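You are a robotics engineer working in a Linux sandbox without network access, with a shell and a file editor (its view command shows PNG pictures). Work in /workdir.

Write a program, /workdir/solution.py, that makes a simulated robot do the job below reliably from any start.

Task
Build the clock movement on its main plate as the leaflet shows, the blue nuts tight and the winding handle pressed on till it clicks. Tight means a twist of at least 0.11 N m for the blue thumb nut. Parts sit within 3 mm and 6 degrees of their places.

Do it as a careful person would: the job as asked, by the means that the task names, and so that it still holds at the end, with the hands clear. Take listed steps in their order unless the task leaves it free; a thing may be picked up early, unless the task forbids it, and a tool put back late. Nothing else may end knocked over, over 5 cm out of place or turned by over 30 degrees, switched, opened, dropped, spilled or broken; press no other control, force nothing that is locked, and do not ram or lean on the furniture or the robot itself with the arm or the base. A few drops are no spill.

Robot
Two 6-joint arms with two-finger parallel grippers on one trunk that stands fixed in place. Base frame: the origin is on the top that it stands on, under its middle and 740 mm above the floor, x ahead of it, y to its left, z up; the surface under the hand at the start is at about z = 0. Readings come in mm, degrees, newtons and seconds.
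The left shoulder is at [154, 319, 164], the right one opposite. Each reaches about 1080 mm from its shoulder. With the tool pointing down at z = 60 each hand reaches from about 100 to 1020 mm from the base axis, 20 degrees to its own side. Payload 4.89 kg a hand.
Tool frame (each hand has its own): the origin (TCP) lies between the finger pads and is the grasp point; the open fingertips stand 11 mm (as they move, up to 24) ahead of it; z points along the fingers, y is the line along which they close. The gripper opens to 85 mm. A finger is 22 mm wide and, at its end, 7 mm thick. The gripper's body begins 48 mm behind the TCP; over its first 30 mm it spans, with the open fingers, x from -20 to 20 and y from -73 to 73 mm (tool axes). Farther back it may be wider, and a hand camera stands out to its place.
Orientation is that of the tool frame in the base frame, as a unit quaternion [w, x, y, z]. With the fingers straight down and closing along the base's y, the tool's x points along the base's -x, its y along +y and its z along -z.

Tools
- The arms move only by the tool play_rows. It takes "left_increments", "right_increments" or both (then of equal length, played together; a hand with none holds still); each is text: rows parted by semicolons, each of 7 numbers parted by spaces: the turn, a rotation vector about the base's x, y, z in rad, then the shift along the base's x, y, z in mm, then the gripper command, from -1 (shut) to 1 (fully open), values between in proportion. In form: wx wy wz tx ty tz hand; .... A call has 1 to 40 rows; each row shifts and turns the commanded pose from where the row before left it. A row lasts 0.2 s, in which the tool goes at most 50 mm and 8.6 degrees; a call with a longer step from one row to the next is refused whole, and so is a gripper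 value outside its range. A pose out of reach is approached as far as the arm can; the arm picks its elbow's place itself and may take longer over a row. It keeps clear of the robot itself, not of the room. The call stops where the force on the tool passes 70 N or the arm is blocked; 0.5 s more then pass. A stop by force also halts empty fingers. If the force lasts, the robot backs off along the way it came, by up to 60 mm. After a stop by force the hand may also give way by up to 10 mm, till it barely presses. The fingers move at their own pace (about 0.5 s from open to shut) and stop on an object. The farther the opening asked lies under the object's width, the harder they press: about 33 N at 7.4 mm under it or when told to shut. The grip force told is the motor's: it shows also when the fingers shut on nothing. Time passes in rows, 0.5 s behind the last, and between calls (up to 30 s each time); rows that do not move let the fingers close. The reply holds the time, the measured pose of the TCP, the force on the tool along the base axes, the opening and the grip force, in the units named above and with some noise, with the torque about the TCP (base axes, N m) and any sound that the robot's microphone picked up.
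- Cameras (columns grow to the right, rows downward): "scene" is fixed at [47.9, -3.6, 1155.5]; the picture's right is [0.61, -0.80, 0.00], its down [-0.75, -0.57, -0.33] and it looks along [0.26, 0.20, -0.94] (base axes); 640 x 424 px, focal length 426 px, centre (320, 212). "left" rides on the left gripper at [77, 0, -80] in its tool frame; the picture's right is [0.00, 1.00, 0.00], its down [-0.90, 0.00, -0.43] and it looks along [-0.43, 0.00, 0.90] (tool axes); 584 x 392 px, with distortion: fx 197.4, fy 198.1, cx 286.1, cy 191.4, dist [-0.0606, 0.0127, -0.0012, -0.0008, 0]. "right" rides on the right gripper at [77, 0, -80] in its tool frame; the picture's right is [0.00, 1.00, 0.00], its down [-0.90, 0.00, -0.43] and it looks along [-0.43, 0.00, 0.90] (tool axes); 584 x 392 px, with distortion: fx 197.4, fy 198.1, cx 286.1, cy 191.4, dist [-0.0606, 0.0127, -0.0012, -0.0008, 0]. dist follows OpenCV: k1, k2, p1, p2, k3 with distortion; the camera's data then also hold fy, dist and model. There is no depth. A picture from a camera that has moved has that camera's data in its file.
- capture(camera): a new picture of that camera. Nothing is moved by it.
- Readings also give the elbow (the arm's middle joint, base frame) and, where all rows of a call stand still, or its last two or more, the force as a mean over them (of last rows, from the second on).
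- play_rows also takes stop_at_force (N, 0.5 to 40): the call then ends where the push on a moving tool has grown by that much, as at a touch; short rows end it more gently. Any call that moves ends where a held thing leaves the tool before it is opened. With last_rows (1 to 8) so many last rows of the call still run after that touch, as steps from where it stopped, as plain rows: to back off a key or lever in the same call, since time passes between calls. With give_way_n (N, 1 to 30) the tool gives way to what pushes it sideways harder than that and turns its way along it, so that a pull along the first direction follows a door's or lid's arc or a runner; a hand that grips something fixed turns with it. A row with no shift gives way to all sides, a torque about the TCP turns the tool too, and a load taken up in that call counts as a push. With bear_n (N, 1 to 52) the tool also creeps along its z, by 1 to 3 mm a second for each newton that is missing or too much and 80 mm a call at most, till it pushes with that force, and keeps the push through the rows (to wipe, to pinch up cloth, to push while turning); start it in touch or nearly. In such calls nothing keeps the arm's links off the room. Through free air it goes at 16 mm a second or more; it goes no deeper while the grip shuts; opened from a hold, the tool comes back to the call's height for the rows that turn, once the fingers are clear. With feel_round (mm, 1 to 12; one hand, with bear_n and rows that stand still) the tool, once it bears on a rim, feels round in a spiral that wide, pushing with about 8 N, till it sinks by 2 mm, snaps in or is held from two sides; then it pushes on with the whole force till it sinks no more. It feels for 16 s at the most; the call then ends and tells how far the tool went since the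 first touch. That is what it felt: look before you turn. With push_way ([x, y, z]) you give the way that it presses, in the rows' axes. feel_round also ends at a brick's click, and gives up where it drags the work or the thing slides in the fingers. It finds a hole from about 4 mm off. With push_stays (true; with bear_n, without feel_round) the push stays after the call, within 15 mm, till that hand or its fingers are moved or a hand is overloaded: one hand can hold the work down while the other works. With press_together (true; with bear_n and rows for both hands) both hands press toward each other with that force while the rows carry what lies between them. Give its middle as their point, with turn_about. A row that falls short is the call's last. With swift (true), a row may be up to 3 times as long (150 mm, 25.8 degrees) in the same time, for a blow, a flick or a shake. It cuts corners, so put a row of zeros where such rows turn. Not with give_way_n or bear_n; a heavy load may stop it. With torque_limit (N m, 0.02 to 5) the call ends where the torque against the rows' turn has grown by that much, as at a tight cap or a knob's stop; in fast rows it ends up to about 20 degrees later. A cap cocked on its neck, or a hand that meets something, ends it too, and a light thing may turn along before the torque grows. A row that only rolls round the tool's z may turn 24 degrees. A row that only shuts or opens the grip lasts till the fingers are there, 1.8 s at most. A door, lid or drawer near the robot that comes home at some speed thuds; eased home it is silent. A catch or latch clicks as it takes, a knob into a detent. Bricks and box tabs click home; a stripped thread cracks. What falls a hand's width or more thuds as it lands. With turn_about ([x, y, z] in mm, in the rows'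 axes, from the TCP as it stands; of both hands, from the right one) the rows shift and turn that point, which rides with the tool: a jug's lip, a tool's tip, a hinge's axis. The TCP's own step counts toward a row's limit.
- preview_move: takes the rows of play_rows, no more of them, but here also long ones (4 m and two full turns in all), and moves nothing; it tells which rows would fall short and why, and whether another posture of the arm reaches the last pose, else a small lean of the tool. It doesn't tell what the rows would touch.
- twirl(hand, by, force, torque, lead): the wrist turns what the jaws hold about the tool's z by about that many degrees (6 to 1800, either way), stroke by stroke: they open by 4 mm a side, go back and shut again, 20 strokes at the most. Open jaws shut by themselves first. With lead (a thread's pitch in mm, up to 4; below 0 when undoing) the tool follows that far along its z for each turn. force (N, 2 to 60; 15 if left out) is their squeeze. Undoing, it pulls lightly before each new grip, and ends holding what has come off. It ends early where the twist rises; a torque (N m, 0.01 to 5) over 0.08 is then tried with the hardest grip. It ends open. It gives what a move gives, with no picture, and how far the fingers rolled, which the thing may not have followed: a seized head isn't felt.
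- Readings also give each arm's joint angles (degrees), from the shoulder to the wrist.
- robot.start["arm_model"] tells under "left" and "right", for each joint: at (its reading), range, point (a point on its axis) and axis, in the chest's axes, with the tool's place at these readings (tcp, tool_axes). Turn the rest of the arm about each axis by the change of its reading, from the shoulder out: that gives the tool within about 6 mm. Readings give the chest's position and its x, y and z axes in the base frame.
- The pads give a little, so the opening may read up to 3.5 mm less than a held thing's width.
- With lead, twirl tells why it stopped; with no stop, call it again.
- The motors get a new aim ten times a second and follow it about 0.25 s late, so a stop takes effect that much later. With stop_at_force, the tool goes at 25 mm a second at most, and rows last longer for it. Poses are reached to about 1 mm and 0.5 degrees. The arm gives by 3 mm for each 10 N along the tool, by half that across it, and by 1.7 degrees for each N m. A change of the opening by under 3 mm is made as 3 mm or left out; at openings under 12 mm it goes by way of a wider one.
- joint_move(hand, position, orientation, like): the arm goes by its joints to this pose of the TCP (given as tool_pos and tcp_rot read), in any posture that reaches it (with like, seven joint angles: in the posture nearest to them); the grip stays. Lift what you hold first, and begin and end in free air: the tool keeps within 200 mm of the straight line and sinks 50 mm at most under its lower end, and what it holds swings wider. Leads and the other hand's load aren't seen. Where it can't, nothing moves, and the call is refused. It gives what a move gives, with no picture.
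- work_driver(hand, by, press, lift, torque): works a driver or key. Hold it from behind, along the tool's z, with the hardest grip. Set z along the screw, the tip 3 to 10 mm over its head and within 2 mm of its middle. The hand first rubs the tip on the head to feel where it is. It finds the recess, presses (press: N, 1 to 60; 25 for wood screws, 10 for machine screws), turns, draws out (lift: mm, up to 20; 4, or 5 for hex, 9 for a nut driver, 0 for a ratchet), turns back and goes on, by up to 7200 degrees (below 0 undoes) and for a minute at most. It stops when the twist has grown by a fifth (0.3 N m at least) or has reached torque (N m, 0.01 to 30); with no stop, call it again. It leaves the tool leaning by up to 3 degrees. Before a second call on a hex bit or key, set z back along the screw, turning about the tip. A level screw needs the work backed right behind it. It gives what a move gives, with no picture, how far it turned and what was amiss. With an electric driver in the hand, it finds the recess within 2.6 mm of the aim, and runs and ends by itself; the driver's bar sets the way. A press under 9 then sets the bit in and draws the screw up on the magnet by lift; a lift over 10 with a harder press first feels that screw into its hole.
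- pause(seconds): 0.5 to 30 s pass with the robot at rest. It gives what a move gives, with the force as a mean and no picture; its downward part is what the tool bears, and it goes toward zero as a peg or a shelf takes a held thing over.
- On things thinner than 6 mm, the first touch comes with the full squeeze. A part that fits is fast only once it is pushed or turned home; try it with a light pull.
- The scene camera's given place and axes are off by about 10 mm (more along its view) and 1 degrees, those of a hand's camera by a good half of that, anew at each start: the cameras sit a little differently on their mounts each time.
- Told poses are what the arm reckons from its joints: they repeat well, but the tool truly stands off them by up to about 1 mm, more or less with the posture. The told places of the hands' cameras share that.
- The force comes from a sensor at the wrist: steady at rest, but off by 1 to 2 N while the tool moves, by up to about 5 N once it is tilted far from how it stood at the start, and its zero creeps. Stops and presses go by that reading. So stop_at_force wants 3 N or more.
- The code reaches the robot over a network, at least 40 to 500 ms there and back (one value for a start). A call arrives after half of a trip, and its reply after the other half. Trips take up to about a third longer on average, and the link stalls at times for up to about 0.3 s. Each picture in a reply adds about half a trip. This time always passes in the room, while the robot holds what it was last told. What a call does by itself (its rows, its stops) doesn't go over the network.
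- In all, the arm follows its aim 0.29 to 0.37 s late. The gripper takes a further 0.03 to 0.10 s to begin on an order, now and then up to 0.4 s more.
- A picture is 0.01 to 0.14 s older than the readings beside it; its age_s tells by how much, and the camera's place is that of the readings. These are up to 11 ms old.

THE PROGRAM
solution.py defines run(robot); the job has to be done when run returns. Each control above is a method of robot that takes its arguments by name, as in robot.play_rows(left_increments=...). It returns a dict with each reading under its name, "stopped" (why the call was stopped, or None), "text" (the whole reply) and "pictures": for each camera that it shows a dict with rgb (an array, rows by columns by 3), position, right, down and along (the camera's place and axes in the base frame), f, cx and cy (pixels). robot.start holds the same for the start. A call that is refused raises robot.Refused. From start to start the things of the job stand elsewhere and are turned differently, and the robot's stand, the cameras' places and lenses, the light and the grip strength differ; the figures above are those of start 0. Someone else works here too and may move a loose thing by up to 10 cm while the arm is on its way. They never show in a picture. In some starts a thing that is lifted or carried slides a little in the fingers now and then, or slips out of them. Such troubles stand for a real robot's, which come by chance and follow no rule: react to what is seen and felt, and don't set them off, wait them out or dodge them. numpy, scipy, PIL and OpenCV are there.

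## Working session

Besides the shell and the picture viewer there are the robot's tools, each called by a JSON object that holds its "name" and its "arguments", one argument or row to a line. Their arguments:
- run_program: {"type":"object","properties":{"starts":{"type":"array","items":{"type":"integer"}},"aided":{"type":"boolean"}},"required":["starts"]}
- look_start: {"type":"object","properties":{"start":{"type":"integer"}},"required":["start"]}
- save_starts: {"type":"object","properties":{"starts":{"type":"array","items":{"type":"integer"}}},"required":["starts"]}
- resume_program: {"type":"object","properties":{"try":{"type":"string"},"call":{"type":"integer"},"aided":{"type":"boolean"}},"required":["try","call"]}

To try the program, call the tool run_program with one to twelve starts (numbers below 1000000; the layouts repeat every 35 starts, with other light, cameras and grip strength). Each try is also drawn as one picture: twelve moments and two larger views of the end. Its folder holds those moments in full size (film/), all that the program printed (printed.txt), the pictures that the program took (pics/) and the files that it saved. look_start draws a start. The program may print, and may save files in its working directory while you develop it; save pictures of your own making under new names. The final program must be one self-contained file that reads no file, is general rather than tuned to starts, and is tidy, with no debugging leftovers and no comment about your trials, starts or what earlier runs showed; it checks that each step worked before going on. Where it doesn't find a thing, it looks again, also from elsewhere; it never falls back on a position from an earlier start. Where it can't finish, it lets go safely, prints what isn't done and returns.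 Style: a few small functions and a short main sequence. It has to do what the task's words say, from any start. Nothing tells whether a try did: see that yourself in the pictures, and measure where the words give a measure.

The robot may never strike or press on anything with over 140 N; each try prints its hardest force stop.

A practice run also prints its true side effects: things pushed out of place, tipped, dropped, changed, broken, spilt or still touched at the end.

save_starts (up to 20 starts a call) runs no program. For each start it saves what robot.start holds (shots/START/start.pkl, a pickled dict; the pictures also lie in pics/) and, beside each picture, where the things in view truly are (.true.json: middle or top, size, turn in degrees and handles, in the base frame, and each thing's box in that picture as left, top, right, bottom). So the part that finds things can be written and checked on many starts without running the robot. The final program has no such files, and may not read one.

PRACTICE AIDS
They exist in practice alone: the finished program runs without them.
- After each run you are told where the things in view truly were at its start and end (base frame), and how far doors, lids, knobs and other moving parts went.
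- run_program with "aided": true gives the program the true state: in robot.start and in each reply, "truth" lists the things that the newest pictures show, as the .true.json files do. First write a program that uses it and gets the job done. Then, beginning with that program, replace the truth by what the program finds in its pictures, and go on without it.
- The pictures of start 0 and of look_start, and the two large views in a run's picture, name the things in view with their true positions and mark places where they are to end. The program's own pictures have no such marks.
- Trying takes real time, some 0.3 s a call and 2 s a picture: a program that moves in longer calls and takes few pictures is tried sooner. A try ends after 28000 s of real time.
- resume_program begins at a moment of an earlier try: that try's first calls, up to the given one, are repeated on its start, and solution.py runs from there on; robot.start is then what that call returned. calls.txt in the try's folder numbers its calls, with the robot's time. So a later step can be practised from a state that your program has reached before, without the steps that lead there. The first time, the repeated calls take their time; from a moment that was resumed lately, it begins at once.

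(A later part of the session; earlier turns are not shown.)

```bash
cd /workdir; cat runs/040_start232/log.txt | cut -c1-220 | head -80
```

```text
[0 0 0] === step 1 centre
[9 365 23]  stock 3 ['centre [ 83.6 263.3  20.9] t132 su0.39 '] miss []
[9 365 23] PRINT Trying again: the centre is not where it was thought to be.
[21 397 48]  stock 3 ['centre [ 85.2 264.4  19.1] t133 su0.48 '] miss []
[23 397 51]  plan right relay t76 [ 71.8 175.1  19.3] c18.5 w11.6/21.6 s27/34 tip [-2.9  0.7  7. ]
[33 421 63]  took centre [ 85.1 264.4  18.4] t133 su0.48  w 10.3
[37 426 68]  hold [-1.  -0.4 -0. ] [-0. -0.  0.] w 10.3 su 0.51 
[43 437 78]    * play_rows stopped in row 14 (right hand): the force on the tool changed by as mu  [ 75.8 173.2  38.5] F [0.8 0.8 0.6] w 10.3
[46 444 82]  put down centre [ 53.2 185.5  23.7] t76 su0.00
[55 467 99]  stock 3 ['centre [ 67.5 183.   18.7] t45 su0.51 '] miss []
[57 467 101]  plan right relay t0 [383.9  10.9   8. ] c4.3 w11.7/21.7 s15/30 tip [-2.3  1.9 31.8]
[67 485 111]  took centre [ 67.4 183.   18.8] t45 su0.51  w 11.5
[71 492 121]  hold [ 0.7 -0.5  0. ] [ 0.  0. -0.] w 11.5 su 0.42 
[79 507 136]  put down centre [384.6  11.   27.8] t0 su0.00
[88 524 148]  stock 3 ['centre [385.1  11.7  29. ] t0 su0.56 '] miss []
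[90 524 149]  plan right seat c0.9 w11.7/21.7 s0/0 tip [ 0.   0.  30.3]
[98 540 159]  took centre [385.1  11.6  28.9] t0 su0.56  w 12.5
[102 544 164]  hold [0.5 0.2 0. ] [-0.  0. -0.] w 12.5 su 0.54 
[107 552 171]  slide from [253.4  50.2 136.1]
[108 555 174]    * play_rows stopped in row 10 (right hand): the force on the tool changed by as mu  [253.9  50.3 129.7] F [ 0.5 -0.5  0.4] w 12.5
[109 565 184]    * play_rows stopped in row 3 (right hand): it sank and bears again, or is held fro  [254.5  49.3  83.2] F [-0.4  0.5  0.5] w 12.5
[109 565 184]  slid to -1.1 over seat [254.5  49.3  83.2]
[113 569 188]  sits True 0.54 
[113 569 188] PRINT Stopped: dev stop. Not fitted: third, fourth, escape, fork, balance, pillar, pillar, pillar, pillar, barrel bridge, train bridge, nut, nut, nut, nut, ratchet, handle.
```

```bash
cd /workdir; cat src/55_survey.py src/60_plan.py
```

```text
# ---------------------------------------------------------------- looking round


def find_plate(cell):
    for x, y, yaw in ((260, -100, 0), (330, 50, 180), (300, -280, 90), (300, 250, 0)):
        for view in cell.look_at(np.array([x + 70.0, y, 0]), 320, yaw):
            plate = spot_plate(view)
            if plate:
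                return plate
    raise Trouble("the main plate was not found")


def measure_plate(cell):
    """Calibrates the working hand's camera on the plate; returns the plate's pose for that hand, and the pictures."""
    views = []
    for height in (100, 125, 80):
        for x, y, yaw, tilt in ((-45, 0, -80, 0), (0, 0, -30, 25), (45, 10, 0, 0), (-45, -10, 30, 0),
                                (45, 0, 80, 0), (0, 0, 120, 25), (0, 0, 170, 0)):
            views += cell.look_at(cell.plate((x, y, PLATE_TOP)), height, yaw, tilt)
        if len(views) > 3:
            plate = calibrate(cell.hand, cell.plate, views)
            if edge_support(PLATE, plate, views, spacing=3) > 0.45:
                return plate, views
    raise Trouble(f"the {cell.hand.side} camera could not be set on the main plate")


def bench_views(cell, columns=(-330, -200, -70, 70, 240), rows=(-170, 10, 180)):
    """Pictures of those stretches of the bench that lie handier for the working hand than for the other."""
    views = []
    for row, y in enumerate(rows):
        for column, x in enumerate(columns[::1 if row % 2 else -1]):
            target = cell.plate((x, y, 0))
            if cell.by_ease(target)[0] is cell.hand:
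                views += cell.look_at(target, 140, (0, 90, 170, -90)[(column + 2 * row) % 4])
    return views


def missing(cell):
    """The kinds, with repeats, that are neither built in nor known to lie anywhere."""
    known = collections.Counter(part.kind for part in cell.parts + cell.built)
    return list((collections.Counter(KINDS[name] for name, *_ in STEPS) - known).elements())


def take_stock(cell, views, grid, hunches=()):
    """Looks for the missing parts in the views, and for the hunches anew; brings the list of parts up to date."""
    cell.parts = [Part(part.kind, part.pose) for part in cell.parts if part not in hunches]
    loose, built = ([solid for part in parts for solid in part.solids] for parts in (cell.parts, cell.built))
    grey = [solid for solid in cell.main_plate if solid.colour == STEEL]
    coloured = [solid for solid in cell.main_plate if solid.colour != STEEL]
    for view in views:
        view.explain_grey(grey + cell.furniture[-2:])
        view.explain(coloured + view.own_hand + cell.furniture[:-2] + cell.body, 2.5)
        view.explain(loose + built)
    screens = cell.main_plate[1:3] + built + cell.body + cell.furniture[-1:]
    found = discover(missing(cell), views, grid, screens, hunches)
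    cell.parts += found
    return found


def inspect(cell, place, height=65, yaws=(-110, 0, 110), hunches=()):
    """Takes a close look round the place; returns the parts found there afresh."""
    views = [view for yaw in yaws for view in cell.look_at(place, height, yaw)]
    hunches = [*hunches, *(part for part in cell.parts if np.linalg.norm((part.middle - place)[:2]) < 45)]
    if len(views) < 2:
        return []
    found = take_stock(cell, views, cell.floor.around(place, 150), hunches)
    cell.floor.note_pegs(views, place, [solid for part in cell.parts for solid in part.solids])
    return found


def follow_up(cell, views, count):
    """While parts are missing, looks closely at what the views show but nothing explains."""
    looked = []
    for spot in hot_spots(views, cell.floor.grid) if missing(cell) else ():
        is_new = distance(cell.furniture, spot) > 0 and all(np.linalg.norm(spot - other) > 50 for other in looked)
        if missing(cell) and len(looked) < count and is_new:
            cell.use(cell.by_ease(spot)[0])
            inspect(cell, spot)
            looked.append(spot)


def survey(cell):
    """Finds the plate, sets both cameras on it, and finds the boards and the parts."""
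    left, right = cell.hands
    cell.spread()
    cell.use(left)
    cell.set_plate(find_plate(cell))
    plate, views = measure_plate(cell)
    cell.set_plate(plate)
    views += bench_views(cell)
    cell.use(right)
    plate, more = measure_plate(cell)
    right.offset = cell.plate.p - plate.p
    views += more + bench_views(cell)
    cell.floor = Floor(cell.plate, views)
    cell.furniture[-1] = easel(spot_leaflet(cell.plate, views), 215)
    take_stock(cell, views, cell.floor.grid)
    cell.floor.pegs = [peg for peg in cell.floor.pegs
                       if all(distance(part.solids, peg.pose.p + 5 * UP) > 12 for part in cell.parts)]
    follow_up(cell, views, 5)


def locate(cell, kind):
    """The loose parts of this kind. While none is known, it searches the whole bench from new places."""
    for shift in (0, 50):
        if all(part.kind is not kind for part in cell.parts):
            views = []
            for hand in sorted(cell.hands, key=lambda hand: hand is not cell.hand):
                cell.use(hand)
                views += bench_views(cell, range(shift - 370, 600, 150), range(shift - 250, 300, 160))
            take_stock(cell, views, cell.floor.grid, cell.parts)
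            follow_up(cell, views, 8)
    return [part for part in cell.parts if part.kind is kind]
# ---------------------------------------------------------------- choosing a grip

MOST_SLANT, HOVER, RISES = 60, 50.0, (0, 8, 18, 32)


class Hold:
    """A stretch of a part, along the z of place, across which the pads may close.

    Spins are the ways in which they may (any, if none is given); at the tilts, too, the part may be put down.
    """

    def __init__(self, name, width, bottom, top, cost=0.0, tilts=(), spins=(), place=Pose()):
        self.width, self.bottom, self.top, self.cost = width, bottom, top, cost
        self.tilts, self.spins, self.place = (0, *tilts, *np.negative(tilts)), spins, place
        self.guards = placed(SHAPES[name] + ([drum(41, 31.2, 33.4)] if name == "fork" else []), place.inverse())

    @functools.cache
    def layouts(self, spin, lean, side):
        """Places of the fingertips, with costs, at which that side of the pads covers the stretch and nothing else."""
        axes, length = downward(spin, lean), self.top - self.bottom
        x, z = np.meshgrid(np.arange(-12, 12.1, 1.5), np.arange(self.bottom - 14, self.top + 14, 0.5))
        tips = np.outer(x, heading(spin)) + np.outer(z, UP)
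        x, _, z = ((np.outer(np.linspace(self.bottom, self.top, 40), UP) - tips[:, None]) @ axes).T
        covered = np.clip(np.minimum(11 - np.abs(x), -z) / 2.5, 0, 1) * (z > -35) + 1e-9
        share = np.minimum(covered.mean(0) * length / min(length, 10), 1)
        x, z = (np.average(values, 0, covered) for values in (x, z))
        wanted = (share > 0.25) & (side * x > 6 if side else np.abs(x) < (6.5 if lean else 0.1))
        tips, costs = tips[wanted], (0.55 / share ** 2 - 0.55 + 0.02 * np.abs(x) - 0.01 * z)[wanted]
        pad = block((-11, 11), (0, 0), (-37, 0)).outline(UP, 2)[0]
        pads = np.unique(np.vstack([pad + sign * (self.width / 2 + 0.7) * ASIDE for sign in (-1, 1)]), axis=0)
        free = distance(self.guards, tips[:, None] + pads @ axes.T).min(1) > 0.65
        return tips[free], costs[free]

    def up(self, spin, tilt):
        """The direction in the part that points up when it is put down at this tilt."""
        return self.place.R @ turn(heading(spin + 90), -tilt) @ UP


def drum_holds(name, *costs, tilts=(76,)):
    return [Hold(name, 2 * solid.half[0], *solid.bounds[2::3], cost, tilts) for solid, cost in zip(SHAPES[name], costs)]


def bar_hold(name, link, cost=0.0):
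    a, b = (np.array([*hole, 0]) for hole in HOLES[name][link:link + 2])
    return Hold(name, 10, 0, 4, cost, spins=(0, 180), place=Pose((a + b) / 2, frame(UP, b - a)))


HOLDS = {**{name: drum_holds(name, 0, 2.5, 1.5) for name in ("centre", "third", "fourth", "escape")},
         "barrel": drum_holds("barrel", 0, 2), "fork": drum_holds("fork", 0, 1.5),
         "balance": drum_holds("balance", 2, 0, 1.5), "ratchet": drum_holds("ratchet", 0, 2, tilts=(72, 135)),
         "pillar": drum_holds("pillar", 0, tilts=(90, 180)), "nut": drum_holds("nut", 0, tilts=(90, 112)),
         "handle": [Hold("handle", 3, 15.7, 22, spins=(0, 180)), Hold("handle", 39, 25.4, 27.4, 1, (98,), (-90, 90)),
                    Hold("handle", 10.3, 0, 15.7, 1, (98,), (-90, 90))],
         "barrel bridge": [bar_hold("barrel bridge", link, cost) for link, cost in ((1, 0), (0, 2), (2, 2))],
         "train bridge": [bar_hold("train bridge", 0), bar_hold("train bridge", 5, 0.5)]}

Grip = collections.namedtuple("Grip", "tool width opening doubt", defaults=[3.5])
Plan = collections.namedtuple("Plan", "cost hand part grip goal is_seat")


def cheapest(options, work_out):
    """Yields (cost, result) in order, for options (first cost, ...); work_out gives the rest only where needed."""
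    queue = [(option[0], i, False, option[1:]) for i, option in enumerate(options)]
    heapq.heapify(queue)
    while queue:
        cost, i, is_done, item = heapq.heappop(queue)
        if is_done:
            yield cost, item
        else:
            extra, item = work_out(*item)
            if extra < np.inf:
                heapq.heappush(queue, (cost + extra, i, True, item))


def finger_corners(width, opening):
    """Corners of the fingers' ends, open and shut, from the point between the fingertips."""
    return np.array([(x, sign * y, z) for x in (-11, 0, 11) for sign in (-1, 1)
                     for y, z in ((width / 2, 0), (opening / 2 + 7, 0), (opening / 2 + 14, -5))])


def squeezes(points):
    """For points in the tool's axes: places of the fingertips at which the pads catch them, with widths and costs."""
    x, y, z = points.T
    middles, tips = (grid.reshape(-1, 1) for grid in np.meshgrid(np.arange(x.min() - 6, x.max() + 7, 3),
                                                                 np.arange(z.min() + 2, z.max() + 5, 1.0)))
    margin = np.minimum(11 - np.abs(x - middles), tips - z)
    low, high = (sign * np.where(margin > -1, sign * y, np.inf).min(1, keepdims=True) for sign in (1, -1))
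    patches = [(margin > 1.5) & (np.abs(y - end) < 0.8) for end in (low, high)]
    good = patches[0].any(1) & patches[1].any(1)
    a, b = (patch[good] @ points / patch[good].sum(1, keepdims=True) for patch in patches)
    depth = np.min([(patch * margin)[good].max(1) for patch in patches], axis=0)
    widths = (high - low)[good, 0]
    skew = np.linalg.norm((a - b)[:, ::2], axis=1) / (widths + 1)
    costs = (skew / 0.25) ** 2 + 6 / depth + np.linalg.norm((a + b) / 2 - points.mean(0), axis=1) / 10
    places = np.c_[middles[good], (low[good] + high[good]) / 2, tips[good]]
    return [item for item, slant in zip(zip(costs, places, widths), skew) if slant < 0.5 and 6 < item[2] < 70]


class Planner:
    """Ways for one hand to take a part where it lies, and to bring it to its seat or to a better place."""

    def __init__(self, cell, hand, part):
        self.cell, self.hand, self.part = cell, hand, part
        self.obstacles, self.own, self.known = cell.obstacles(but=part), part.solids, {}
        self.grip = functools.cache(self.best_grip)

    def cost_at(self, tool, opening):
        """A cost for bringing the hand straight down to this pose; inf where it cannot get there."""
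        key = (opening, *np.round(tool.p, 1), *np.round(tool.R[:, :2].ravel(), 2))
            least = self.cell.clearance(self.hand, tool, opening, self.obstacles, RISES)
            is_free = least > 0.6 and self.cell.arm_fits(self.hand, raised(tool))
            self.known[key] = 4 / least + self.strain(tool) if is_free else np.inf

    def strain(self, tool):
        """A cost for poses near the arm's limits, near the robot's body, or like one that has failed."""
        _, radius, _, _, lean, roll = posture = self.hand.linkage.posture(tool)
        wrist = self.hand.linkage.links(posture)[18:]
        room = (distance(self.cell.body, wrist[:, :3]) - wrist[:, 3]).min()
        failed = sum(hand is self.hand and np.linalg.norm(pose.step_to(tool) / np.repeat((15, 0.5), 3)) < 1
                     for hand, pose in self.cell.failures)
        return ((roll / 180) ** 2 + ((lean - 90) / 55) ** 2 + ((radius - 540) / 380) ** 4
                + np.interp(room, (10, 45), (4, 0)) + 3 * failed)

    def ways(self, leans):
        """Options (cost, hold, spin, lean, opening) whose fingers point down well enough and close about level."""
        step = 22.5 if self.part.kind.name == "fork" else 15  # its eight-sided hub must not turn in the grip
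        for hold in HOLDS[self.part.kind.name]:
            axes = self.part.pose.R @ hold.place.R
            level = np.degrees(np.arctan2(axes[2, 1], axes[2, 0])) if self.part.pose.tilt > 1 else 0
            for spin, lean in itertools.product(hold.spins or level + np.arange(0, 360, step), leans):
                _, slope, down = (axes @ downward(spin, lean))[2]
                slant = np.degrees(np.arccos(np.clip(-down, -1, 1)))
                if slant < MOST_SLANT and abs(slope) < 0.45:
                    cost = hold.cost + (slant / 45) ** 2 + 3 * abs(slope)
                    yield cost, hold, spin, lean, hold.width + 10
                    yield cost + 1.2, hold, spin, lean, hold.width + 5.5

    def best_grip(self, hold, spin, lean, opening, side=0, tilt=0):
        """The cost of the best grip of this sort from which the part can be put down at that tilt, and the grip."""
        tips, costs = hold.layouts(spin if hold.spins else 0, lean, side)
        tips, axes = tips if hold.spins else tips @ turn(UP, spin).T, downward(spin, lean)
        ends, up = hold.place(tips[:, None] + finger_corners(hold.width, opening) @ axes.T), hold.up(spin, tilt)
        lowest = (self.part.kind.skin @ up).min() + 0.6 - 5 * self.part.kind.is_flat
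        free = ((ends @ up).min(1, initial=99) > lowest) & self.have_room(self.part.pose(ends), 0.7)
        if not free.any():
            return np.inf, None
        best = np.where(free, costs, np.inf).argmin()
        grip = Grip(hold.place @ Pose(tips[best] - fingertip(hold.width) * axes[:, 2], axes), hold.width, opening)
        return costs[best] + self.cost_of(grip), grip

    def have_room(self, ends, least):
        """Which of these sets of finger corners clear the bench, and everything on it."""
        free = self.cell.floor.gap(ends, 3.5 * least).min(1, initial=99) > least
        for solid in nearby(self.obstacles, ends[free].reshape(-1, 3), 1) if free.any() else ():
            free &= solid.distance(ends).min(1) > 1
        return free

    def cost_of(self, grip):
        tool = self.part.pose @ grip.tool
        fingers, rest = (tool(points) for points in hand_skin(round(grip.opening)))
        is_free = gap(np.vstack([rest] + [fingers + rise * UP for rise in range(0, 40, 5)]), self.own, 1) > 0.3
        return self.cost_at(tool, grip.opening) if is_free else np.inf

    def seatings(self, seat):
        """Plans that take the upright part straight to its seat, cheapest first."""
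        def work_out(hold, spin, lean, opening, yaw):
            cost, grip = self.grip(hold, spin, lean, opening)
            goal = seat @ Pose(R=turn(UP, yaw))
            return (cost + self.cost_at(goal @ grip.tool, grip.width + 6) if cost < np.inf else cost), (grip, goal)

        kind = self.part.kind
        yaws = range(0, 360, 15) if kind.is_round else (0, 180) if kind.name == "handle" else (0,)
        ways = [way for way in self.ways([0]) if way[1].cost < 0.9 and self.part.is_upright]
        for cost, (grip, goal) in cheapest([(*way, yaw) for way in ways for yaw in yaws], work_out):
            yield Plan(cost, self.hand, self.part, grip, goal, True)

    def holdings(self):
        """Grips by the part's holds, with the lean at which to put it down, upright if that can be done."""
        def work_out(hold, spin, lean, opening, side, tilt):
            cost, grip = self.grip(hold, spin, lean, opening, side, tilt)
            return cost, (grip, lean + tilt)

        options = [(cost + ((lean + tilt) / 45) ** 2 + 0.6 * abs(side) + abs(tilt) % 180 / 8,
                    hold, spin, lean, opening, side, tilt)
                   for cost, hold, spin, lean, opening in self.ways(range(-170, 181, 10))
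                   for tilt in hold.tilts if abs(lean + tilt) < MOST_SLANT for side in (0, -1, 1)]
        return cheapest(options, work_out)

    def pinchings(self):
        """Grips by whatever of the part lies between the pads, which may shift it; it is put down as it lay."""
        part, options = self.part, []
        points = part.pose(part.kind.skin[::1 + len(part.kind.skin) // 1500])
        for yaw, lean in itertools.product(range(0, 360, 15), (0, -20, 20, -40, 40)):
            axes = downward(yaw, lean)
            found = sorted(squeezes(points @ axes), key=lambda item: item[0])
            ends = np.reshape([tip + finger_corners(width, width + 7) for _, tip, width in found], (-1, 18, 3)) @ axes.T
            for cost, tip, width in itertools.islice(itertools.compress(found, self.have_room(ends, 0.2)), 0, 30, 6):
                tool = part.pose.inverse() @ Pose(axes @ (tip - fingertip(width) * UP), axes)
                cost += 8 + part.pose.tilt / 8 + 2 * (lean / 45) ** 2
                options.append((cost, Grip(tool, width, width + 7, 0.6 * width), lean))
        return cheapest(options, lambda grip, lean: (self.cost_of(grip), (grip, lean)))

    def relays(self, spots):
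        """Plans that put the part down on one of the spots, about cheapest first."""
        for grips in (self.holdings, self.pinchings):
            for cost, (grip, lean) in itertools.islice(grips(), 20):
                for extra, goal in itertools.islice(self.set_downs(grip, lean, spots), 2):
                    yield Plan(cost + extra, self.hand, self.part, grip, goal, False)

    def set_downs(self, grip, lean, spots):
        """Poses of the part on the spots with the tool leaning so, each with its cost, cheapest first.

        A part is only laid down so that a leaning hand can stand it up from there.
        """
        def work_out(spot, yaw):
            axes = downward(yaw, lean) @ grip.tool.R.T
            bottom = (self.part.kind.skin @ axes[2]).min()
            goal = Pose(spot - (axes @ self.part.kind.middle) * (1, 1, 0) - bottom * UP, axes)
            cost = self.cost_at(goal @ grip.tool, grip.width + 12)
            if cost < np.inf and abs(goal.axis[2]) < 0.99:
                way = np.degrees(np.arctan2(goal.axis[1], goal.axis[0]))
                cost += self.cost_at(Pose(spot + 25 * UP + 22 * heading(way), downward(way, 54)), 45)
            return cost, goal

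        return cheapest([(cost, spot, yaw) for cost, spot in spots for yaw in range(0, 360, 30)], work_out)

    def shoves(self):
        """Strokes (start, end) of the shut fingers that push the part to where it has more room, cheapest first."""
        def work_out(way, length, aside, rise, spin):
            axes, stroke = downward(way + spin), Pose((*self.part.middle[:2], points[:, 2].min() + rise), turn(UP, way))
            deep, wide = (14, 7) if spin % 180 == 0 else (12, 11)
            x, y, z = stroke.local(points).T
            if not ((np.abs(y - aside) < wide - 1) & (z > 2)).any():
                return np.inf, None
            back = x[(np.abs(y - aside) < wide + 2 + 7 * (z > 4) * (wide == 7)) & (z > -1)].min() - deep - 3
            tips = stroke([(back + ahead, aside, 0) for ahead in range(0, length + 6, 5)])
            start, end = (Pose(tip + fingertip(0) * UP, axes) for tip in tips[[0, -1]])
            is_free = self.have_room(tips[:, None] + finger_corners(0, 0) @ axes.T, 0.2).all()
            return (self.cost_at(start, 0) + self.cost_at(end, 0) if is_free else np.inf), (start, end)

        def depth(shift):
            return -min(floor.gap(points + shift, 0).min(), gap(points + shift, things, 0))

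        floor, points, options = self.cell.floor, self.part.pose(self.part.kind.skin[::3]), []
        things = nearby(self.obstacles + self.cell.body + self.cell.furniture, points, 100) + self.cell.main_plate[:1]
        for way, length in itertools.product(range(0, 360, 10), (25, 50)):
            jam = max(depth(ahead * heading(way)) for ahead in range(0, length + 1, 5)) - depth(0)
            moved = points + length * heading(way)
            crowding = np.exp(-np.minimum(distance(things, moved), np.abs(floor.inside(moved))) / 15).mean()
            options += [(2 * jam + 12 * crowding + abs(aside) / 6 + rise / 4, way, length, aside, rise, spin)
                        for aside in range(-8, 9) for rise in (1.5, 4, 7, 10) for spin in range(0, 360, 90)]
        return cheapest(options, work_out)


def free_spots(cell, hand, part, fitters):
    """A few bare places (cost, place) for the part that this hand and one of the fitters reach, away from its own."""
    floor, kind = cell.floor, part.kind
    bare = floor.room > (55 if kind.is_flat else 31 if kind.name == "barrel" else 20)
    places, room = floor.grid[bare][::3], floor.room[bare][::3]
    places[:, 2] = BOARD_TOP * (floor.inside(places) > 0)
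    things = [solid for other in cell.parts for solid in other.solids] + cell.main_plate[:1] + cell.body
    clear = distance(things + cell.furniture, places + 20 * UP)
    from_trouble = np.maximum(distance(cell.body + cell.furniture[3:4], places), 1)
    reaches = {arm: np.linalg.norm((places - arm.linkage.foot)[:, :2], axis=1) for arm in cell.hands}
    strains = {arm: ((reach - 550) / 270) ** 4 for arm, reach in reaches.items()}
    costs = (30 / room + (70 / np.maximum(clear, 1)) ** 2 + (110 / from_trouble) ** 2 + strains[hand]
             + np.min([strains[arm] for arm in fitters], axis=0) + np.linalg.norm(places - part.middle, axis=1) / 400)
    spots = []
    for i in np.argsort(costs):
        if len(spots) < 8 and clear[i] > kind.radius + 15 and all(np.linalg.norm(places[i] - p) > 45 for _, p in spots):
            spots.append((costs[i], places[i]))
    return spots


def plans(cell, hand, part, seat):
    """Ways for the hand to bring the part to the seat, or else nearer to that; only the latter if seat is None."""
    planner = Planner(cell, hand, part)
    if seat:
        yield from itertools.islice(planner.seatings(seat), 12)
    over = Pose((seat @ HOLDS[part.kind.name][0].place if seat else cell.plate).p + 40 * UP)
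    fitters = [arm for arm in cell.hands
               if sum(cell.arm_fits(arm, over @ Pose(R=downward(yaw))) for yaw in range(0, 360, 30)) > 5]
    yield from planner.relays(free_spots(cell, hand, part, fitters or cell.hands))


def best_plan(cell, part, seat):
    """The better of the two hands' first plans, or None."""
    firsts = [plan for hand in cell.hands for plan in itertools.islice(plans(cell, hand, part, seat), 1)]
    return min(firsts, key=lambda plan: plan.cost + 4 * (not plan.is_seat) + (plan.hand is not cell.hand), default=None)
```

```bash
cd /workdir; cat src/37_search.py; cat probes.py; cat mkck.py
```

```text
# ---------------------------------------------------------------- finding the parts

TILE, SLIDE, FAR = 24, 10, 220.0


def sphere(count):
    """Directions spread evenly, from the top down."""
    z, a = 1 - (2 * np.arange(count) + 1) / count, 2.39996 * np.arange(count)
    return np.c_[np.sqrt(1 - z * z) * np.cos(a), np.sqrt(1 - z * z) * np.sin(a), z]


class Kind:
    """A kind of part: its shape, the ways it may lie, and small pictures of it from any side."""

    def __init__(self, name):
        self.name, self.shape = name, SHAPES[name]
        self.skin = skin(self.shape, 2.5)
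        self.is_flat, self.is_round = name in HOLES, name not in (*HOLES, "fork", "handle")
        self.middle = (self.skin.min(0) + self.skin.max(0)) / 2
        self.radius = np.linalg.norm(self.skin - self.middle, axis=1).max()
        self.step = 2 * self.radius / TILE
        self.colours = sorted({solid.colour for solid in self.shape})
        most = 0 if self.is_flat else 95 if name == "pillar" else 180
        axes = [UP] + [axis for axis in sphere(130 if self.is_round else 80) if 12 < angle(axis, UP) < most]
        spins = [0] if self.is_round else range(0, 180 if name == "handle" else 360, 8 if self.is_flat else 30)
        self.ways = np.array([swing(UP, axis) @ turn(UP, spin) for axis in axes for spin in spins])
        self.heights = -((self.skin - self.middle) @ self.ways[:, 2].T).min(0)

    @functools.cache
    def tile(self, key):
        """How much of each cell each colour covers, with the part's z and x axes along these in the camera's axes."""
        axes = frame(key[:3], key[3:] or (0.3, 0.91, 0.1))
        u, v = np.meshgrid(*[(np.arange(2 * TILE) - TILE + 0.5) * self.step / 2] * 2)
        colours = paint(self.shape, self.middle - FAR * axes[2], np.dstack([u, v, 0 * u + FAR]) @ axes)
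        return np.uint8([(colours == colour).reshape(TILE, 2, TILE, 2).sum((1, 3)) for colour in self.colours]).ravel()

    def tiles(self, camera, ways):
        seen = camera.T @ ways
        keys = seen[..., 2] if self.is_round else np.c_[seen[..., 2], seen[..., 0]]
        keys = np.round(keys * (7 if self.is_round or self.is_flat else 3)).astype(int)
        return np.float32([self.tile(tuple(key)) for key in keys.tolist()]) / 4


KINDS = {name: Kind(name) for name in SHAPES}


def paint(solids, eye, rays, screens=()):
    """The colour that each ray meets first."""
    nearest, colours = np.min([solid.entry(eye, rays) for solid in screens], axis=0, initial=np.inf), NOTHING
    for solid in solids:
        depth = solid.entry(eye, rays)
        nearest, colours = np.minimum(nearest, depth), np.where(depth < nearest, solid.colour, colours)
    return colours


def window(view, centre, count, step, screens=()):
    """A camera turned to the centre, a square of points that faces it there, and the evidence at these."""
    camera = Pose(view.pose.p, frame(centre - view.pose.p, UP))
    u, v = np.meshgrid(*[(np.arange(count) - count / 2 + 0.5) * step] * 2)
    points = centre + np.dstack([u, v]) @ camera.R[:, :2].T
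    evidence = sample(view.evidence, view.project(points)) / np.float32(100)
    for solid in screens:
        hidden = solid.entry(camera.p, points - camera.p) < 1
        evidence[hidden] = np.maximum(evidence[hidden], 0)
    return camera, points, np.dstack([evidence, 0.8 * np.maximum(evidence[..., STEEL], 0)])


def best_views(views, point, screens, count=6):
    """The nearest views, from different places, in which nothing hides the point."""
    chosen = []
    for view in sorted(views, key=lambda view: np.linalg.norm(view.pose.p - point)):
        eye = view.pose.p
        if (len(chosen) < count and view.pose.local(point)[2] > 30 and view.holds(view.project(point), 12)
                and all(np.linalg.norm(eye - other.pose.p) > 25 for other in chosen)
                and all(solid.entry(eye, point - eye, 1) > 1 for solid in (*view.own_hand, *screens))):
            chosen.append(view)
    return chosen


def guesses(kind, place, floors, views, screens):
    """Poses near the place in which the kind's colours agree with the views, each with its score, best first."""
    shifts = np.array(list(itertools.product(range(-6, 7), range(-6, 7)))) * kind.step
    middles = np.array([(*(place[:2] + shift), floor) for shift in shifts for floor in floors], np.float32)
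    middles = middles + np.float32(kind.heights[:, None, None] * UP)
    centre, total = np.r_[place[:2], np.mean(floors) + kind.heights.mean()], 0
    for view in views:
        camera, _, evidence = window(view, centre, 2 * (TILE + 2 * SLIDE), kind.step / 2, screens)
        evidence = cv2.resize(evidence, None, fx=0.5, fy=0.5, interpolation=cv2.INTER_AREA)[..., kind.colours]
        cuts = np.lib.stride_tricks.sliding_window_view(evidence, (TILE, TILE), (0, 1))
        scores = kind.tiles(camera.R, kind.ways) @ cuts.reshape((2 * SLIDE + 1) ** 2, -1).T
        seen = np.float32(middles - camera.p) @ np.float32(camera.R)
        cells = seen[..., :2] / seen[..., 2:] * np.linalg.norm(centre - camera.p) / kind.step
        cells = np.clip(cells + SLIDE + 0.5, 0, 2 * SLIDE).astype(int)
        total = total + np.take_along_axis(scores, cells[..., 1] * (2 * SLIDE + 1) + cells[..., 0], 1)
    scores, spots = total.max(1) * kind.step ** 2 / len(views), total.argmax(1)
    for i in np.argsort(-scores):
        pose = Pose(middles[i, spots[i]] - kind.ways[i] @ kind.middle, kind.ways[i])
        if all(solid.distance(pose(kind.skin[::7])).min() > -4 for solid in screens):
            yield scores[i], pose


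class Part:
    """A part of the kit where it is believed to be."""

    def __init__(self, kind, pose):
        self.kind, self.pose = kind, pose
        self.score = self.purity = self.support = 0.0
        self.views, self.screens = [], []

    @property
    def solids(self):
        return placed(self.kind.shape, self.pose)

    @property
    def middle(self):
        return self.pose(self.kind.middle)

    @property
    def bottom(self):
        return self.pose(self.kind.skin)[:, 2].min()

    def judge(self, views, screens):
        """Notes the evidence that the part accounts for, in all and per area, and how well its edges agree."""
        kind, solids, score, area = self.kind, self.solids, 0.0, 50
        for view in views:
            camera, points, evidence = window(view, self.middle, 64, kind.radius / 30)
            colours = paint(solids, camera.p, points - camera.p, screens)
            found = np.take_along_axis(evidence, colours[..., None], 2)[colours != NOTHING]
            score, area = score + found.sum(), area + np.count_nonzero(found)
        self.score, self.purity = score * (kind.radius / 30) ** 2 / len(views), score / area
        self.support = edge_support(kind.shape, self.pose, views, screens)
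        self.views, self.screens = views, screens
        return self

    def is_plain(self):
        """Whether it stands so clearly that no better fit need be sought."""
        return self.is_upright and self.support > {"fork": 1, "barrel": 0.62}.get(self.kind.name, 0.53)

    def is_mounted(self):
        """Whether it clearly stands on the movement. Only edges count there, as polished parts mirror each other."""
        return self.is_upright and self.support > 0.47 and self.bottom > PLATE_TOP - 3

    def is_real(self, least):
        return self.is_mounted() or self.support > least and self.purity > 0.4 and self.score > 70

    @property
    def merit(self):
        likely = 1.15 if self.is_upright else 1 if self.pose.tilt < 125 else 0.8
        return self.score * self.support * likely * np.interp(self.bottom, (-5, -2), (0.5, 1))

    @property
    def is_upright(self):
        return self.pose.tilt < 1

    def fit(self, views, screens, reaches=(4, 3, 2, 1.5, 1.5)):
        """Lays the part on the views' edges, and stands it upright where that fits as well."""
        kind = self.kind
        shape, pose = placed(kind.shape, Pose(-kind.middle)), Pose(self.middle, self.pose.R)
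        pose = fit_edges(shape, pose, views, (6, 6, 4, 0.25, 0.25, 0.25), reaches, screens)
        if kind.name == "pillar" and pose.tilt > 90:
            pose = pose @ Pose(R=DOWN)
        if pose.tilt < (3 if kind.is_flat else 130 / kind.radius):
            level = Pose(pose.p, swing(pose.axis, UP) @ pose.R)
            level = fit_edges(shape, level, views, (3, 3, 3, 1e-5, 1e-5, 0.2), (2, 1.5), screens)
            if edge_support(shape, level, views, screens) > edge_support(shape, pose, views, screens) - 0.04:
                pose = level
        self.pose = pose @ Pose(-kind.middle)
        return self.judge(views, screens)

    def polished(self):
        """The best fit among those that start from small changes of this one."""
        best, kind, pivot = self, self.kind, Pose(self.kind.skin.mean(0))
        for size, first, spins in ((14, 0, (30, 120)), (7, 30, (8, 120))):
            ways, start = [heading(first + a) for a in range(0, 360, 60)], best.pose @ pivot
            if kind.is_flat:
                start = Pose(start.p, frame(UP, start.R[:, 0]))
                changes = [Pose(size / 2 * way, turn(UP, sign * size / 4)) for way in ways for sign in (-1, 1)]
            else:
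                changes = [Pose(R=turn(way, size)) for way in ways]
                changes += [Pose(R=turn(UP, sign * spin)) for spin in spins for sign in (-1, 1) if not kind.is_round]
            fits = [Part(kind, start @ change @ pivot.inverse()).fit(self.views, self.screens, (6, 4, 3, 2, 1.5, 1.5))
                    for change in changes]
            best = max([best] + fits, key=lambda part: part.support * part.merit)
        return best

    def right_way_up(self):
        """A standing nut looks much the same either way up, but only one way does it rest on what is under it."""
        def likelihood(part):
            off = np.abs(part.bottom - np.array([0, BOARD_TOP, PLATE_TOP, BRIDGE_TOP])).min()
            return part.support - 0.03 * min(off, 4) + 0.1 * (part.pose.tilt > 90)

        if self.kind.name != "nut" or abs(self.pose.axis[2]) < 0.95:
            return self
        flipped = self.pose @ Pose((0, 0, 17.3), DOWN)
        return max(self, Part(self.kind, flipped).fit(self.views, self.screens), key=likelihood)


def distinct(kind, scored, count):
    """The first of the guesses that differ clearly in their turn, and the first upright one."""
    chosen, columns = [], slice(2 if kind.is_round else 0, 3)
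    for score, pose in scored:
        if len(chosen) < count and all((pose.R * other.R)[:, columns].sum(0).min() < 0.8 for _, other in chosen):
            chosen.append((score, pose))
        elif pose.axis[2] == 1 and all(other.axis[2] < 1 for _, other in chosen):
            chosen.insert(1, (score, pose))
    return chosen


def identify(kinds, place, views, screens):
    """A list with the part of one of these kinds that the views most likely show near the place, if any."""
    floors = (PLATE_TOP,) if screens and distance(screens, np.r_[place[:2], 24]) < 0 else (0, 7)
    options = {kind: distinct(kind, guesses(kind, place, (*floors, 18) if kind.is_flat else floors, views, screens),
                              30 if kind.name == "nut" else 6) for kind in kinds}
    firsts = sorted(((score, kind, pose) for kind in kinds for score, pose in options[kind][:2] if score > 40),
                    key=lambda trial: -trial[0])
    parts = [Part(kind, pose).fit(views, screens) for score, kind, pose in firsts[:4] if score > 0.5 * firsts[0][0]]
    best = max(parts, key=lambda part: part.merit, default=None)
    if best and best.support > 0.22 and not (best.is_upright and best.support > 0.52):
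        parts += [Part(best.kind, pose).fit(views, screens) for _, pose in options[best.kind][1:]]
        best = max(parts, key=lambda part: part.merit).fit(views, screens)
        best = best.polished() if best.score > 400 and best.support < 0.48 else best
    return [best] if best else []


def peaks(image, size, least):
    return np.nonzero((image == ndimage.maximum_filter(image, size)) & (image > least))


def hot_spots(views, grid):
    """Places over the grid of floor points where the views agree on something unexplained, strongest first."""
    total, count = np.zeros((2, 4, *grid.shape[:2]), np.float32)
    for view in views:
        strongest = np.float32(view.evidence.max(-1))
        heat, known = (cv2.GaussianBlur(image, (0, 0), 2.5)
                       for image in (np.maximum(strongest, 0) / 230, np.float32(strongest != 0)))
        for level, height in enumerate((6, 16, 27, 38)):
            points = grid + height * UP
            pixels, weight = view.project(points), np.exp(-np.sum((points - view.pose.p) ** 2, -1) / 300 ** 2)
            total[level] += weight * sample(heat, pixels)
            count[level] += weight * sample(known, pixels)
    heat = total / (count + 0.25)
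    top = heat.max(0)
    rows, columns = peaks(top, 7, 0.2)
    spots = grid[rows, columns] + np.take((6, 16, 27, 38), heat.argmax(0)[rows, columns])[:, None] * UP
    return list(spots[np.argsort(-top[rows, columns])])


def discover(wanted, views, grid, screens, hunches=()):
    """Those of the wanted kinds (a list with repeats) that the views show over the grid or near the hunches."""
    wanted, found = list(wanted), []

    def around(point):
        return best_views(views, point, screens), [solid for solid in screens if solid.distance(point) < 80]

    for least in (0.48, 0.36):
        candidates = [Part(part.kind, part.pose).fit(*around(part.middle)) for part in hunches
                      if part.kind in wanted and around(part.middle)[0]]
        for spot in hot_spots(views, grid)[:10 + 2 * len(wanted)] if wanted else ():
            sure = [solid for part in candidates if part.is_mounted() or min(part.support, part.purity) > 0.5
                    for solid in part.solids]
            if len(around(spot)[0]) > 1 and not (sure and distance(sure, spot) < 12):
                candidates += identify(set(wanted), spot, *around(spot))
        for part in sorted(candidates, key=lambda part: (-part.support * part.is_mounted(), -part.merit)):
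            is_new = all(distance(other.solids, part.pose(part.kind.skin[::5])).mean() > 4 for other in found)
            if part.kind in wanted and is_new and part.judge(part.views, part.screens).is_real(least):
                wanted.remove(part.kind)
                found.append((part if part.is_plain() else part.polished()).right_way_up())
                for view in views:
                    view.explain(found[-1].solids)
    return found


def nearness(view, points, reach):
    """A weight for a 2-D array of points that fades with distance, and is nil where the view does not show them."""
    pixels = view.project(points)
    shown = view.holds(pixels) & (sample(view.finger_mask, pixels) == 0)
    return shown * np.exp(-np.sum((points - view.pose.p) ** 2, -1) / reach ** 2)


def spot_leaflet(plate, views):
    """The pose of the leaflet's foot, where the bench beyond the plate gives way to paper, which is bluer."""
    x, y = np.meshgrid(np.arange(-360, 361, 4), np.arange(205, 281, 1.5))
    found = []
    for yaw in np.arange(-4, 4.1, 0.5):
        ground = plate @ Pose(R=turn(UP, yaw))
        points = ground(np.dstack([x, y, 0 * x]))
        total, seen = 0, 1e-9
        for view in views:
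            colours, weight = sample(view.rgb, view.project(points)) + 4.0, nearness(view, points, 120)
            total, seen = total + weight * np.minimum(colours[..., 2] / colours[..., 1], 1), seen + weight
        merit = cv2.filter2D(total / seen, -1, np.outer(np.repeat((-1.0, 1.0), 4), np.ones(105)))
        best = np.unravel_index(merit.argmax(), merit.shape)
        found.append((merit[best], ground @ Pose((x[best], y[best] - 1, 0))))
    return max(found, key=lambda item: item[0])[1]


def peg_marks(views, grid, screens=()):
    """How strongly the views show a small dark thing on each point of the grid."""
    marks, seen, points = 0, 0.05, grid + 14 * UP
    for view in views:
        pixels = view.project(points)
        weight = nearness(view, points, 200) * (sample(np.uint8(view.silhouette(screens, 1)), pixels) == 0)
        marks, seen = marks + weight * np.sqrt(sample(view.dark_marks(), pixels)), seen + weight
    return marks / seen


class Floor:
    """The bench round the plate: the boards on it, their pegs, and how much bare room there is round each place."""

    def __init__(self, plate, views):
        self.corner = Pose(plate((-420, -305, 0)) * (1, 1, 0), frame(UP, plate.R[:, 0]))
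        x, y = np.meshgrid(np.arange(0, 1045, 3), np.arange(0, 735, 3))
        self.grid = self.corner(np.dstack([x, y, 0 * x]))
        mat, wood, seen = np.zeros((3, *x.shape))
        for view in views:
            plan, weight = ground_plan(view, self.grid + 4 * UP), nearness(view, self.grid + 4 * UP, 200)
            mat, wood, seen = mat + weight * (plan == MAT), wood + weight * (plan == WOOD), seen + weight
        on_mat = (x < 870) & (y < 527) & (np.abs(plate.local(self.grid)[..., :2]) > (115, 74)).any(-1)
        self.boards = self.oblongs(on_mat & (wood > mat))
        marks = peg_marks(views, self.grid)
        self.pegs = [drum(6, 0, 19, at=peg[:2]) for peg in self.grid[peaks(marks, 9, 0.3)] if self.inside(peg) > 12]
        bare = on_mat & (mat + wood > 0.6 * seen + 0.01) & (marks < 0.27) & (np.abs(self.inside(self.grid)) > 3)
        self.room = 3 * ndimage.distance_transform_edt(np.pad(bare, 1))[1:-1, 1:-1]

    def note_pegs(self, views, place, screens):
        """Notes the pegs that close views show round the place; from afar, a part beside them can hide them."""
        shape, grid = [drum(5, BOARD_TOP, 19, WOOD)], self.around(place, 45)
        for peg in grid[peaks(peg_marks(views, grid, screens), 5, 0.38)]:
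            pose = fit_edges(shape, Pose(peg), views, (2, 2, 1e-3, 1e-5, 1e-5, 1e-5), (3, 2, 1.5), screens)
            is_apart = self.inside(pose.p) > 12 and gap(pose((0, 0, 12))[None], screens) > 2
            if is_apart and edge_support(shape, pose, views, screens) > 0.43:
                self.pegs = [peg for peg in self.pegs if peg.distance(pose.p) > 4] + [drum(5.5, 0, 19, at=pose.p[:2])]

    def oblongs(self, mask):
        """A block for each large patch of the mask."""
        mask, disc = np.uint8(ndimage.binary_fill_holes(mask)), cv2.getStructuringElement(cv2.MORPH_ELLIPSE, (13, 13))
        patches, count = ndimage.label(cv2.morphologyEx(mask, cv2.MORPH_OPEN, disc))
        blocks = []
        for k in range(count):
            points = self.grid[mask & cv2.dilate(np.uint8(patches == k + 1), np.ones((7, 7))) > 0]
            spans = {yaw: np.percentile(points @ turn(UP, yaw), (2, 98), axis=0) for yaw in np.arange(0, 90, 0.5)}
            yaw = min(spans, key=lambda yaw: np.prod((spans[yaw][1] - spans[yaw][0])[:2]))
            x, y, _ = (spans[yaw].mean(0) + (spans[yaw] - spans[yaw].mean(0)) / 0.96).T
            blocks.append(block(x, y, (-100, BOARD_TOP)).moved(Pose(R=turn(UP, yaw))))
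        return blocks

    def inside(self, points):
        """How far the points lie inside a board's outline; negative outside."""
        return -np.min([board.distance(points * (1, 1, 0) - 46 * UP) for board in self.boards], axis=0, initial=99)

    def gap(self, points, margin):
        """How high the points are over the bench or a board, which counts as wider by the margin."""
        return points[..., 2] - np.interp(self.inside(points) + margin, (-1, 1), (0, BOARD_TOP))

    def around(self, centre, reach):
        column, row = np.int32(self.corner.local(centre)[:2] / 3)
        rows, columns = (np.unique(np.clip(np.arange(k - reach // 3, k + reach // 3), 0, n - 1))
                         for k, n in zip((row, column), self.room.shape))
        return self.grid[np.ix_(rows, columns)]
wrap('survey',after=lambda r,cell:log('survey',cell.plate.p,'off',cell.hands[1].offset,'missing',[k.name for k in missing(cell)],[sp(p) for p in cell.parts if not p.is_upright]))
wrap('take_stock',after=lambda r,cell,views,grid,doubted=():(log(' stock',len(views),[sp(p)+' '+true_of(p.kind,p.pose) for p in r][:4],'miss',[k.name for k in missing(cell)]),
     len(views)<6 and record('stock',views=views,found=[(p.kind,p.pose) for p in r],doubted=[(p.kind,p.pose) for p in doubted],parts=[(p.kind,p.pose) for p in cell.parts if p not in r],built=[(p.kind,p.pose) for p in cell.built],centre=grid.mean((0,1)))))
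def _plan(r,cell,part,seat):
    if not r: return log(' no plan')
    a,b=part.pose@r.grip.tool,r.goal@r.grip.tool
    log(' plan',r.hand.side,'seat' if r.is_seat else 'relay t%.0f %s'%(r.goal.tilt,r.goal.p),'c%.1f w%.1f/%.1f s%.0f/%.0f'%(r.cost,r.grip.width,r.grip.opening,180-a.tilt,180-b.tilt),'tip',r.grip.tool((0,0,fingertip(r.grip.width))))
wrap('reachable_plan',after=_plan)
wrap('take',after=lambda r,cell,part,grip:log(' took',sp(part),true_of(part.kind,part.pose),'w',cell.hand.width))
def _hold(r,hand,view):
    kind=hand.load.kind; f=hand.load.pose; d=S.held.step_to(f); log(' hold',f(kind.middle)-S.held(kind.middle),np.degrees(d[3:]),'w',hand.width,'su %.2f'%edge_support(kind.shape,hand.pose@f,[view]),true_of(kind,hand.pose@f)); record('hold',view=view,kind=kind,held=S.held,fitted=f,width=hand.width)
wrap('check_load',before=lambda hand,view:setattr(S,'held',hand.load.pose),after=_hold)
wrap('slide_on',before=lambda hand,seated,entry:log(' slide from',hand.pose.p),after=lambda r,hand,seated,entry:log(' slid to %.1f over seat'%(hand.pose.p[2]-seated),hand.pose.p))
wrap('put_down',after=lambda r,cell,place:log(' put down',sp(cell.parts[-1])))
wrap('shove',before=lambda cell,part:log('PRINT shove',sp(part)),after=lambda r,cell,part:log(' shoved',sp(part)))
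wrap('tighten',before=lambda hand:log(' nut from',hand.pose.p),after=lambda r,hand:log(' nut to',hand.pose.p)); core.FASTENINGS['nut']=core.tighten
_look=Hand.look
def _look2(self):
    S.view=_look(self); return S.view
Hand.look=_look2
_go=Cell.go
def _go2(self,goal,onward=()):
    r=_go(self,goal,onward)
    if self.hand.holds and r and S.top>168: log(' high carry %.0f'%S.top)
    return r
Cell.go=_go2
wrap('route',after=lambda r,*a,**k:setattr(S,'top',max(p.p[2] for p in r) if r else 0),owner=Cell)
wrap('sits_right',after=lambda r,cell,kind,seat:(log(' sits',r,'%.2f'%edge_support(kind.shape,seat,[S.view],[s for o in cell.built for s in o.solids]),true_of(kind,seat)),record('sits',view=S.view,kind=kind,pose=seat,built=[(p.kind,p.pose) for p in cell.built],plate=cell.plate)))
wrap('route',before=lambda cell,goal,onward=():setattr(S,'goal','%s %s s%.0f'%(cell.hand.side,goal.p,180-goal.tilt)),owner=Cell); S.goal=''
"""mkck.py run layout built hand last-survey-call -> v/ck_run.pkl"""
from ol import *
import harness
run,n,k,side,last=sys.argv[1],int(sys.argv[2]),int(sys.argv[3]),sys.argv[4],int(sys.argv[5])
cell,V=load(run,n,last); views=V(*[c for c in caps(run) if c<=last][1:],width=85); H={v.hand.side:v.hand for v in views}
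take_stock(cell,views,cell.floor.grid)
cell.floor.pegs=[g for g in cell.floor.pegs if all(distance(p.solids,g.pose.p+5*UP)>12 for p in cell.parts)]
for name,seat,e in STEPS[:k]:
    if name!='nut': cell.parts.remove(next(p for p in cell.parts if p.kind.name==name))
    cell.built.append(Part(KINDS[name],cell.plate@seat))
exec(sys.argv[6] if len(sys.argv)>6 else '')
for h in cell.hands: h.mount,h.offset,h.robot,h.opening=H[h.side].mount,H[h.side].offset,harness.Rec(h.robot),30
cell.hand=cell.hands[side=='right']; print([sp(p) for p in cell.parts],[m.name for m in missing(cell)])
harness.P(open(f'v/ck_{run}.pkl','wb')).dump(cell)
```

```bash
cd /workdir; cat src/30_kit.py; sed -n 835,870p runs/034_start230/calls.txt | cut -c1-160
```

```text
# ---------------------------------------------------------------- the kit, in mm

BRASS, COPPER, STEEL, BLUE, WOOD, MAT = range(6)
MIRROR, NOTHING = -1, -2  # polished shafts look like steel, or like what is round them

# Places on the main plate: x to the right and y away, as in the leaflet's view from above.
ARBORS = {"barrel": (-58.0, -8.0), "centre": (-29.8, 11.8), "third": (-4.1, -6.2), "fourth": (9.9, 18.1),
          "escape": (34.3, 22.4), "fork": (47.5, 3.6), "balance": (63.6, -19.3)}
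STUDS = [(-86.0, -41.0), (-36.0, 50.0), (-10.0, -45.0), (87.0, 10.0)]
BOARD_TOP, PLATE_TOP, COLLAR_TOP, BRIDGE_TOP = 8.0, 26.0, 27.0, 74.0
ARBOR_TOP, STUD_TOP, BARREL_ARBOR_TOP = 76.0, 84.0, 91.0
PLATE = ([block((-112, 112), (-71, 71), (0, 6), STEEL),
          block((-98, 98), (-51, 51), (23, PLATE_TOP), STEEL), block((-88, 88), (-61, 61), (23, PLATE_TOP), STEEL)]
         + [drum(20, 23, PLATE_TOP, STEEL, at=(x, y)) for x in (-88, 88) for y in (-51, 51)]
         + [block((x - 9, x + 9), (y * 61.5, y * 67), (6, 28), STEEL) for x in (-62, 62) for y in (-1, 1)]
         + [drum(7.4, 6, 7.3, BLUE, at=(x, y)) for x in (-104, 104) for y in (-64, 64)]
         + [drum(8.2, PLATE_TOP, COLLAR_TOP, BRASS, at=at) for at in ARBORS.values()]
         + [drum(3.5, COLLAR_TOP, BARREL_ARBOR_TOP if name == "barrel" else ARBOR_TOP, STEEL, at=at)
            for name, at in ARBORS.items()]
         + [drum(4.8, PLATE_TOP, STUD_TOP, STEEL, at=at) for at in STUDS])


def hub(bottom, top=42, colour=BRASS, diameter=11.7):
    return drum(diameter, bottom, top, colour, bore=3.8)


def wheel(colour, outside, inside, level):
    return [hub(level + 2.4), drum(outside, level, level + 2.4, colour, bore=inside), drum(11.6, 0, level, MIRROR)]


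def ring(x):
    return Solid(Pose((x, 0, 26.4), turn((1, 0, 0), 90)), (8.7, 8.7, 1.5), BRASS, True, 3.3)


def bridge(holes):
    ends = [np.array([*hole, 2.0]) for hole in holes]
    return ([drum(18, 0, 4, BRASS, 5.3, hole) if hole in STUDS else drum(15, 0, 4, BRASS, 4.2, hole) for hole in holes]
            + [bar(a + 4 * unit(b - a), b - 4 * unit(b - a), 10, 4, BRASS) for a, b in zip(ends, ends[1:])])


HOLES = {"barrel bridge": [STUDS[0], ARBORS["barrel"], ARBORS["centre"], STUDS[1]],
         "train bridge": [STUDS[2], *list(ARBORS.values())[2:], STUDS[3]]}
SHAPES = {
    "barrel": [hub(17.7, colour=MIRROR), drum(50.3, 4, 17.7, BRASS), drum(57, 1, 4, BRASS)],
    "centre": wheel(BRASS, 50, 42, 20.4),
    "third": wheel(COPPER, 44.5, 35.5, 24),
    "fourth": wheel(STEEL, 37, 29.2, 27.7),
    "escape": wheel(BLUE, 25.5, 15.5, 30.6),
    "fork": [hub(33.4), drum(8.8, 0, 31.2, MIRROR), bar((0, 0, 32.3), (-18.5, 0, 32.3), 3.3, 2.2, STEEL)]
            + [bar((-17, y / 4, 32.3), (-21, y, 32.3), 1.7, 2.2, STEEL) for y in (-2.6, 2.6)]
            + [bar((2, 0, 32.3), (8, y, 32.3), 3.5, 2.2, STEEL) for y in (-15.6, 15.6)]
            + [block((9, 11.7), (y - 1.2, y + 1.2), (31.2, 33.4), COPPER) for y in (-13, 13)],
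    "balance": [hub(38), drum(40, 35.2, 38, COPPER, bore=34.5), drum(8.8, 0, 35.2, MIRROR),
                drum(30, 38, 38.4, STEEL, bore=13)],
    "pillar": [drum(11.7, 0, 44, BRASS, bore=4.8)],
    "nut": [drum(17.5, 4.3, 13, BLUE, bore=4.6), drum(12, 0, 4.3, BLUE)],
    "ratchet": [hub(3, 11, STEEL, 12.7), drum(28.7, 0, 3, STEEL, bore=3.8)],
    "handle": [drum(10.3, 0, 15.7, BRASS), block((-7, 7), (-1.5, 1.5), (15.7, 22), BRASS), ring(-10.8), ring(10.8)],
    **{name: bridge(holes) for name, holes in HOLES.items()}}


def seat_at(place, height, yaw=0):
    return Pose((*place, height), turn(UP, yaw))


# The leaflet's steps: each part, its seat on the plate, and the height at which it meets its pin.
STEPS = ([("barrel", seat_at(ARBORS["barrel"], 28), BARREL_ARBOR_TOP)]
         + [(name, seat_at(ARBORS[name], 28, 125 if name == "fork" else 0), ARBOR_TOP) for name in list(ARBORS)[1:]]
         + [("pillar", seat_at(stud, PLATE_TOP), STUD_TOP) for stud in STUDS]
         + [("barrel bridge", seat_at((0, 0), 70), BARREL_ARBOR_TOP), ("train bridge", seat_at((0, 0), 70), STUD_TOP)]
         + [("nut", seat_at(stud, BRIDGE_TOP), STUD_TOP) for stud in STUDS]
         + [("ratchet", seat_at(ARBORS["barrel"], BRIDGE_TOP), BARREL_ARBOR_TOP),
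            ("handle", seat_at(ARBORS["barrel"], 85), BARREL_ARBOR_TOP)])
835 1592.6 s play_rows
836 1594.0 s play_rows
837 1595.4 s play_rows
838 1599.2 s play_rows
839 1600.6 s play_rows
840 1602.2 s play_rows
841 1602.5 s preview_move
842 1605.3 s play_rows
843 1605.5 s capture
844 1607.2 s play_rows
845 1608.6 s play_rows
846 1610.0 s play_rows
847 1611.4 s play_rows
848 1612.9 s play_rows
849 1615.5 s play_rows
850 1617.0 s play_rows
851 1635.5 s twirl
852 1686.3 s twirl
853 1744.8 s twirl
854 1802.9 s twirl
855 1860.9 s twirl
856 1919.2 s twirl
857 1920.4 s play_rows
858 1922.4 s play_rows
859 1922.6 s preview_move
860 1926.0 s play_rows
861 1926.2 s capture
862 1926.5 s preview_move
863 1930.7 s play_rows
864 1930.9 s capture
865 1931.2 s preview_move
866 1935.4 s play_rows
867 1935.6 s capture
868 1937.5 s preview_move
869 1944.3 s play_rows
870 1944.5 s capture
```

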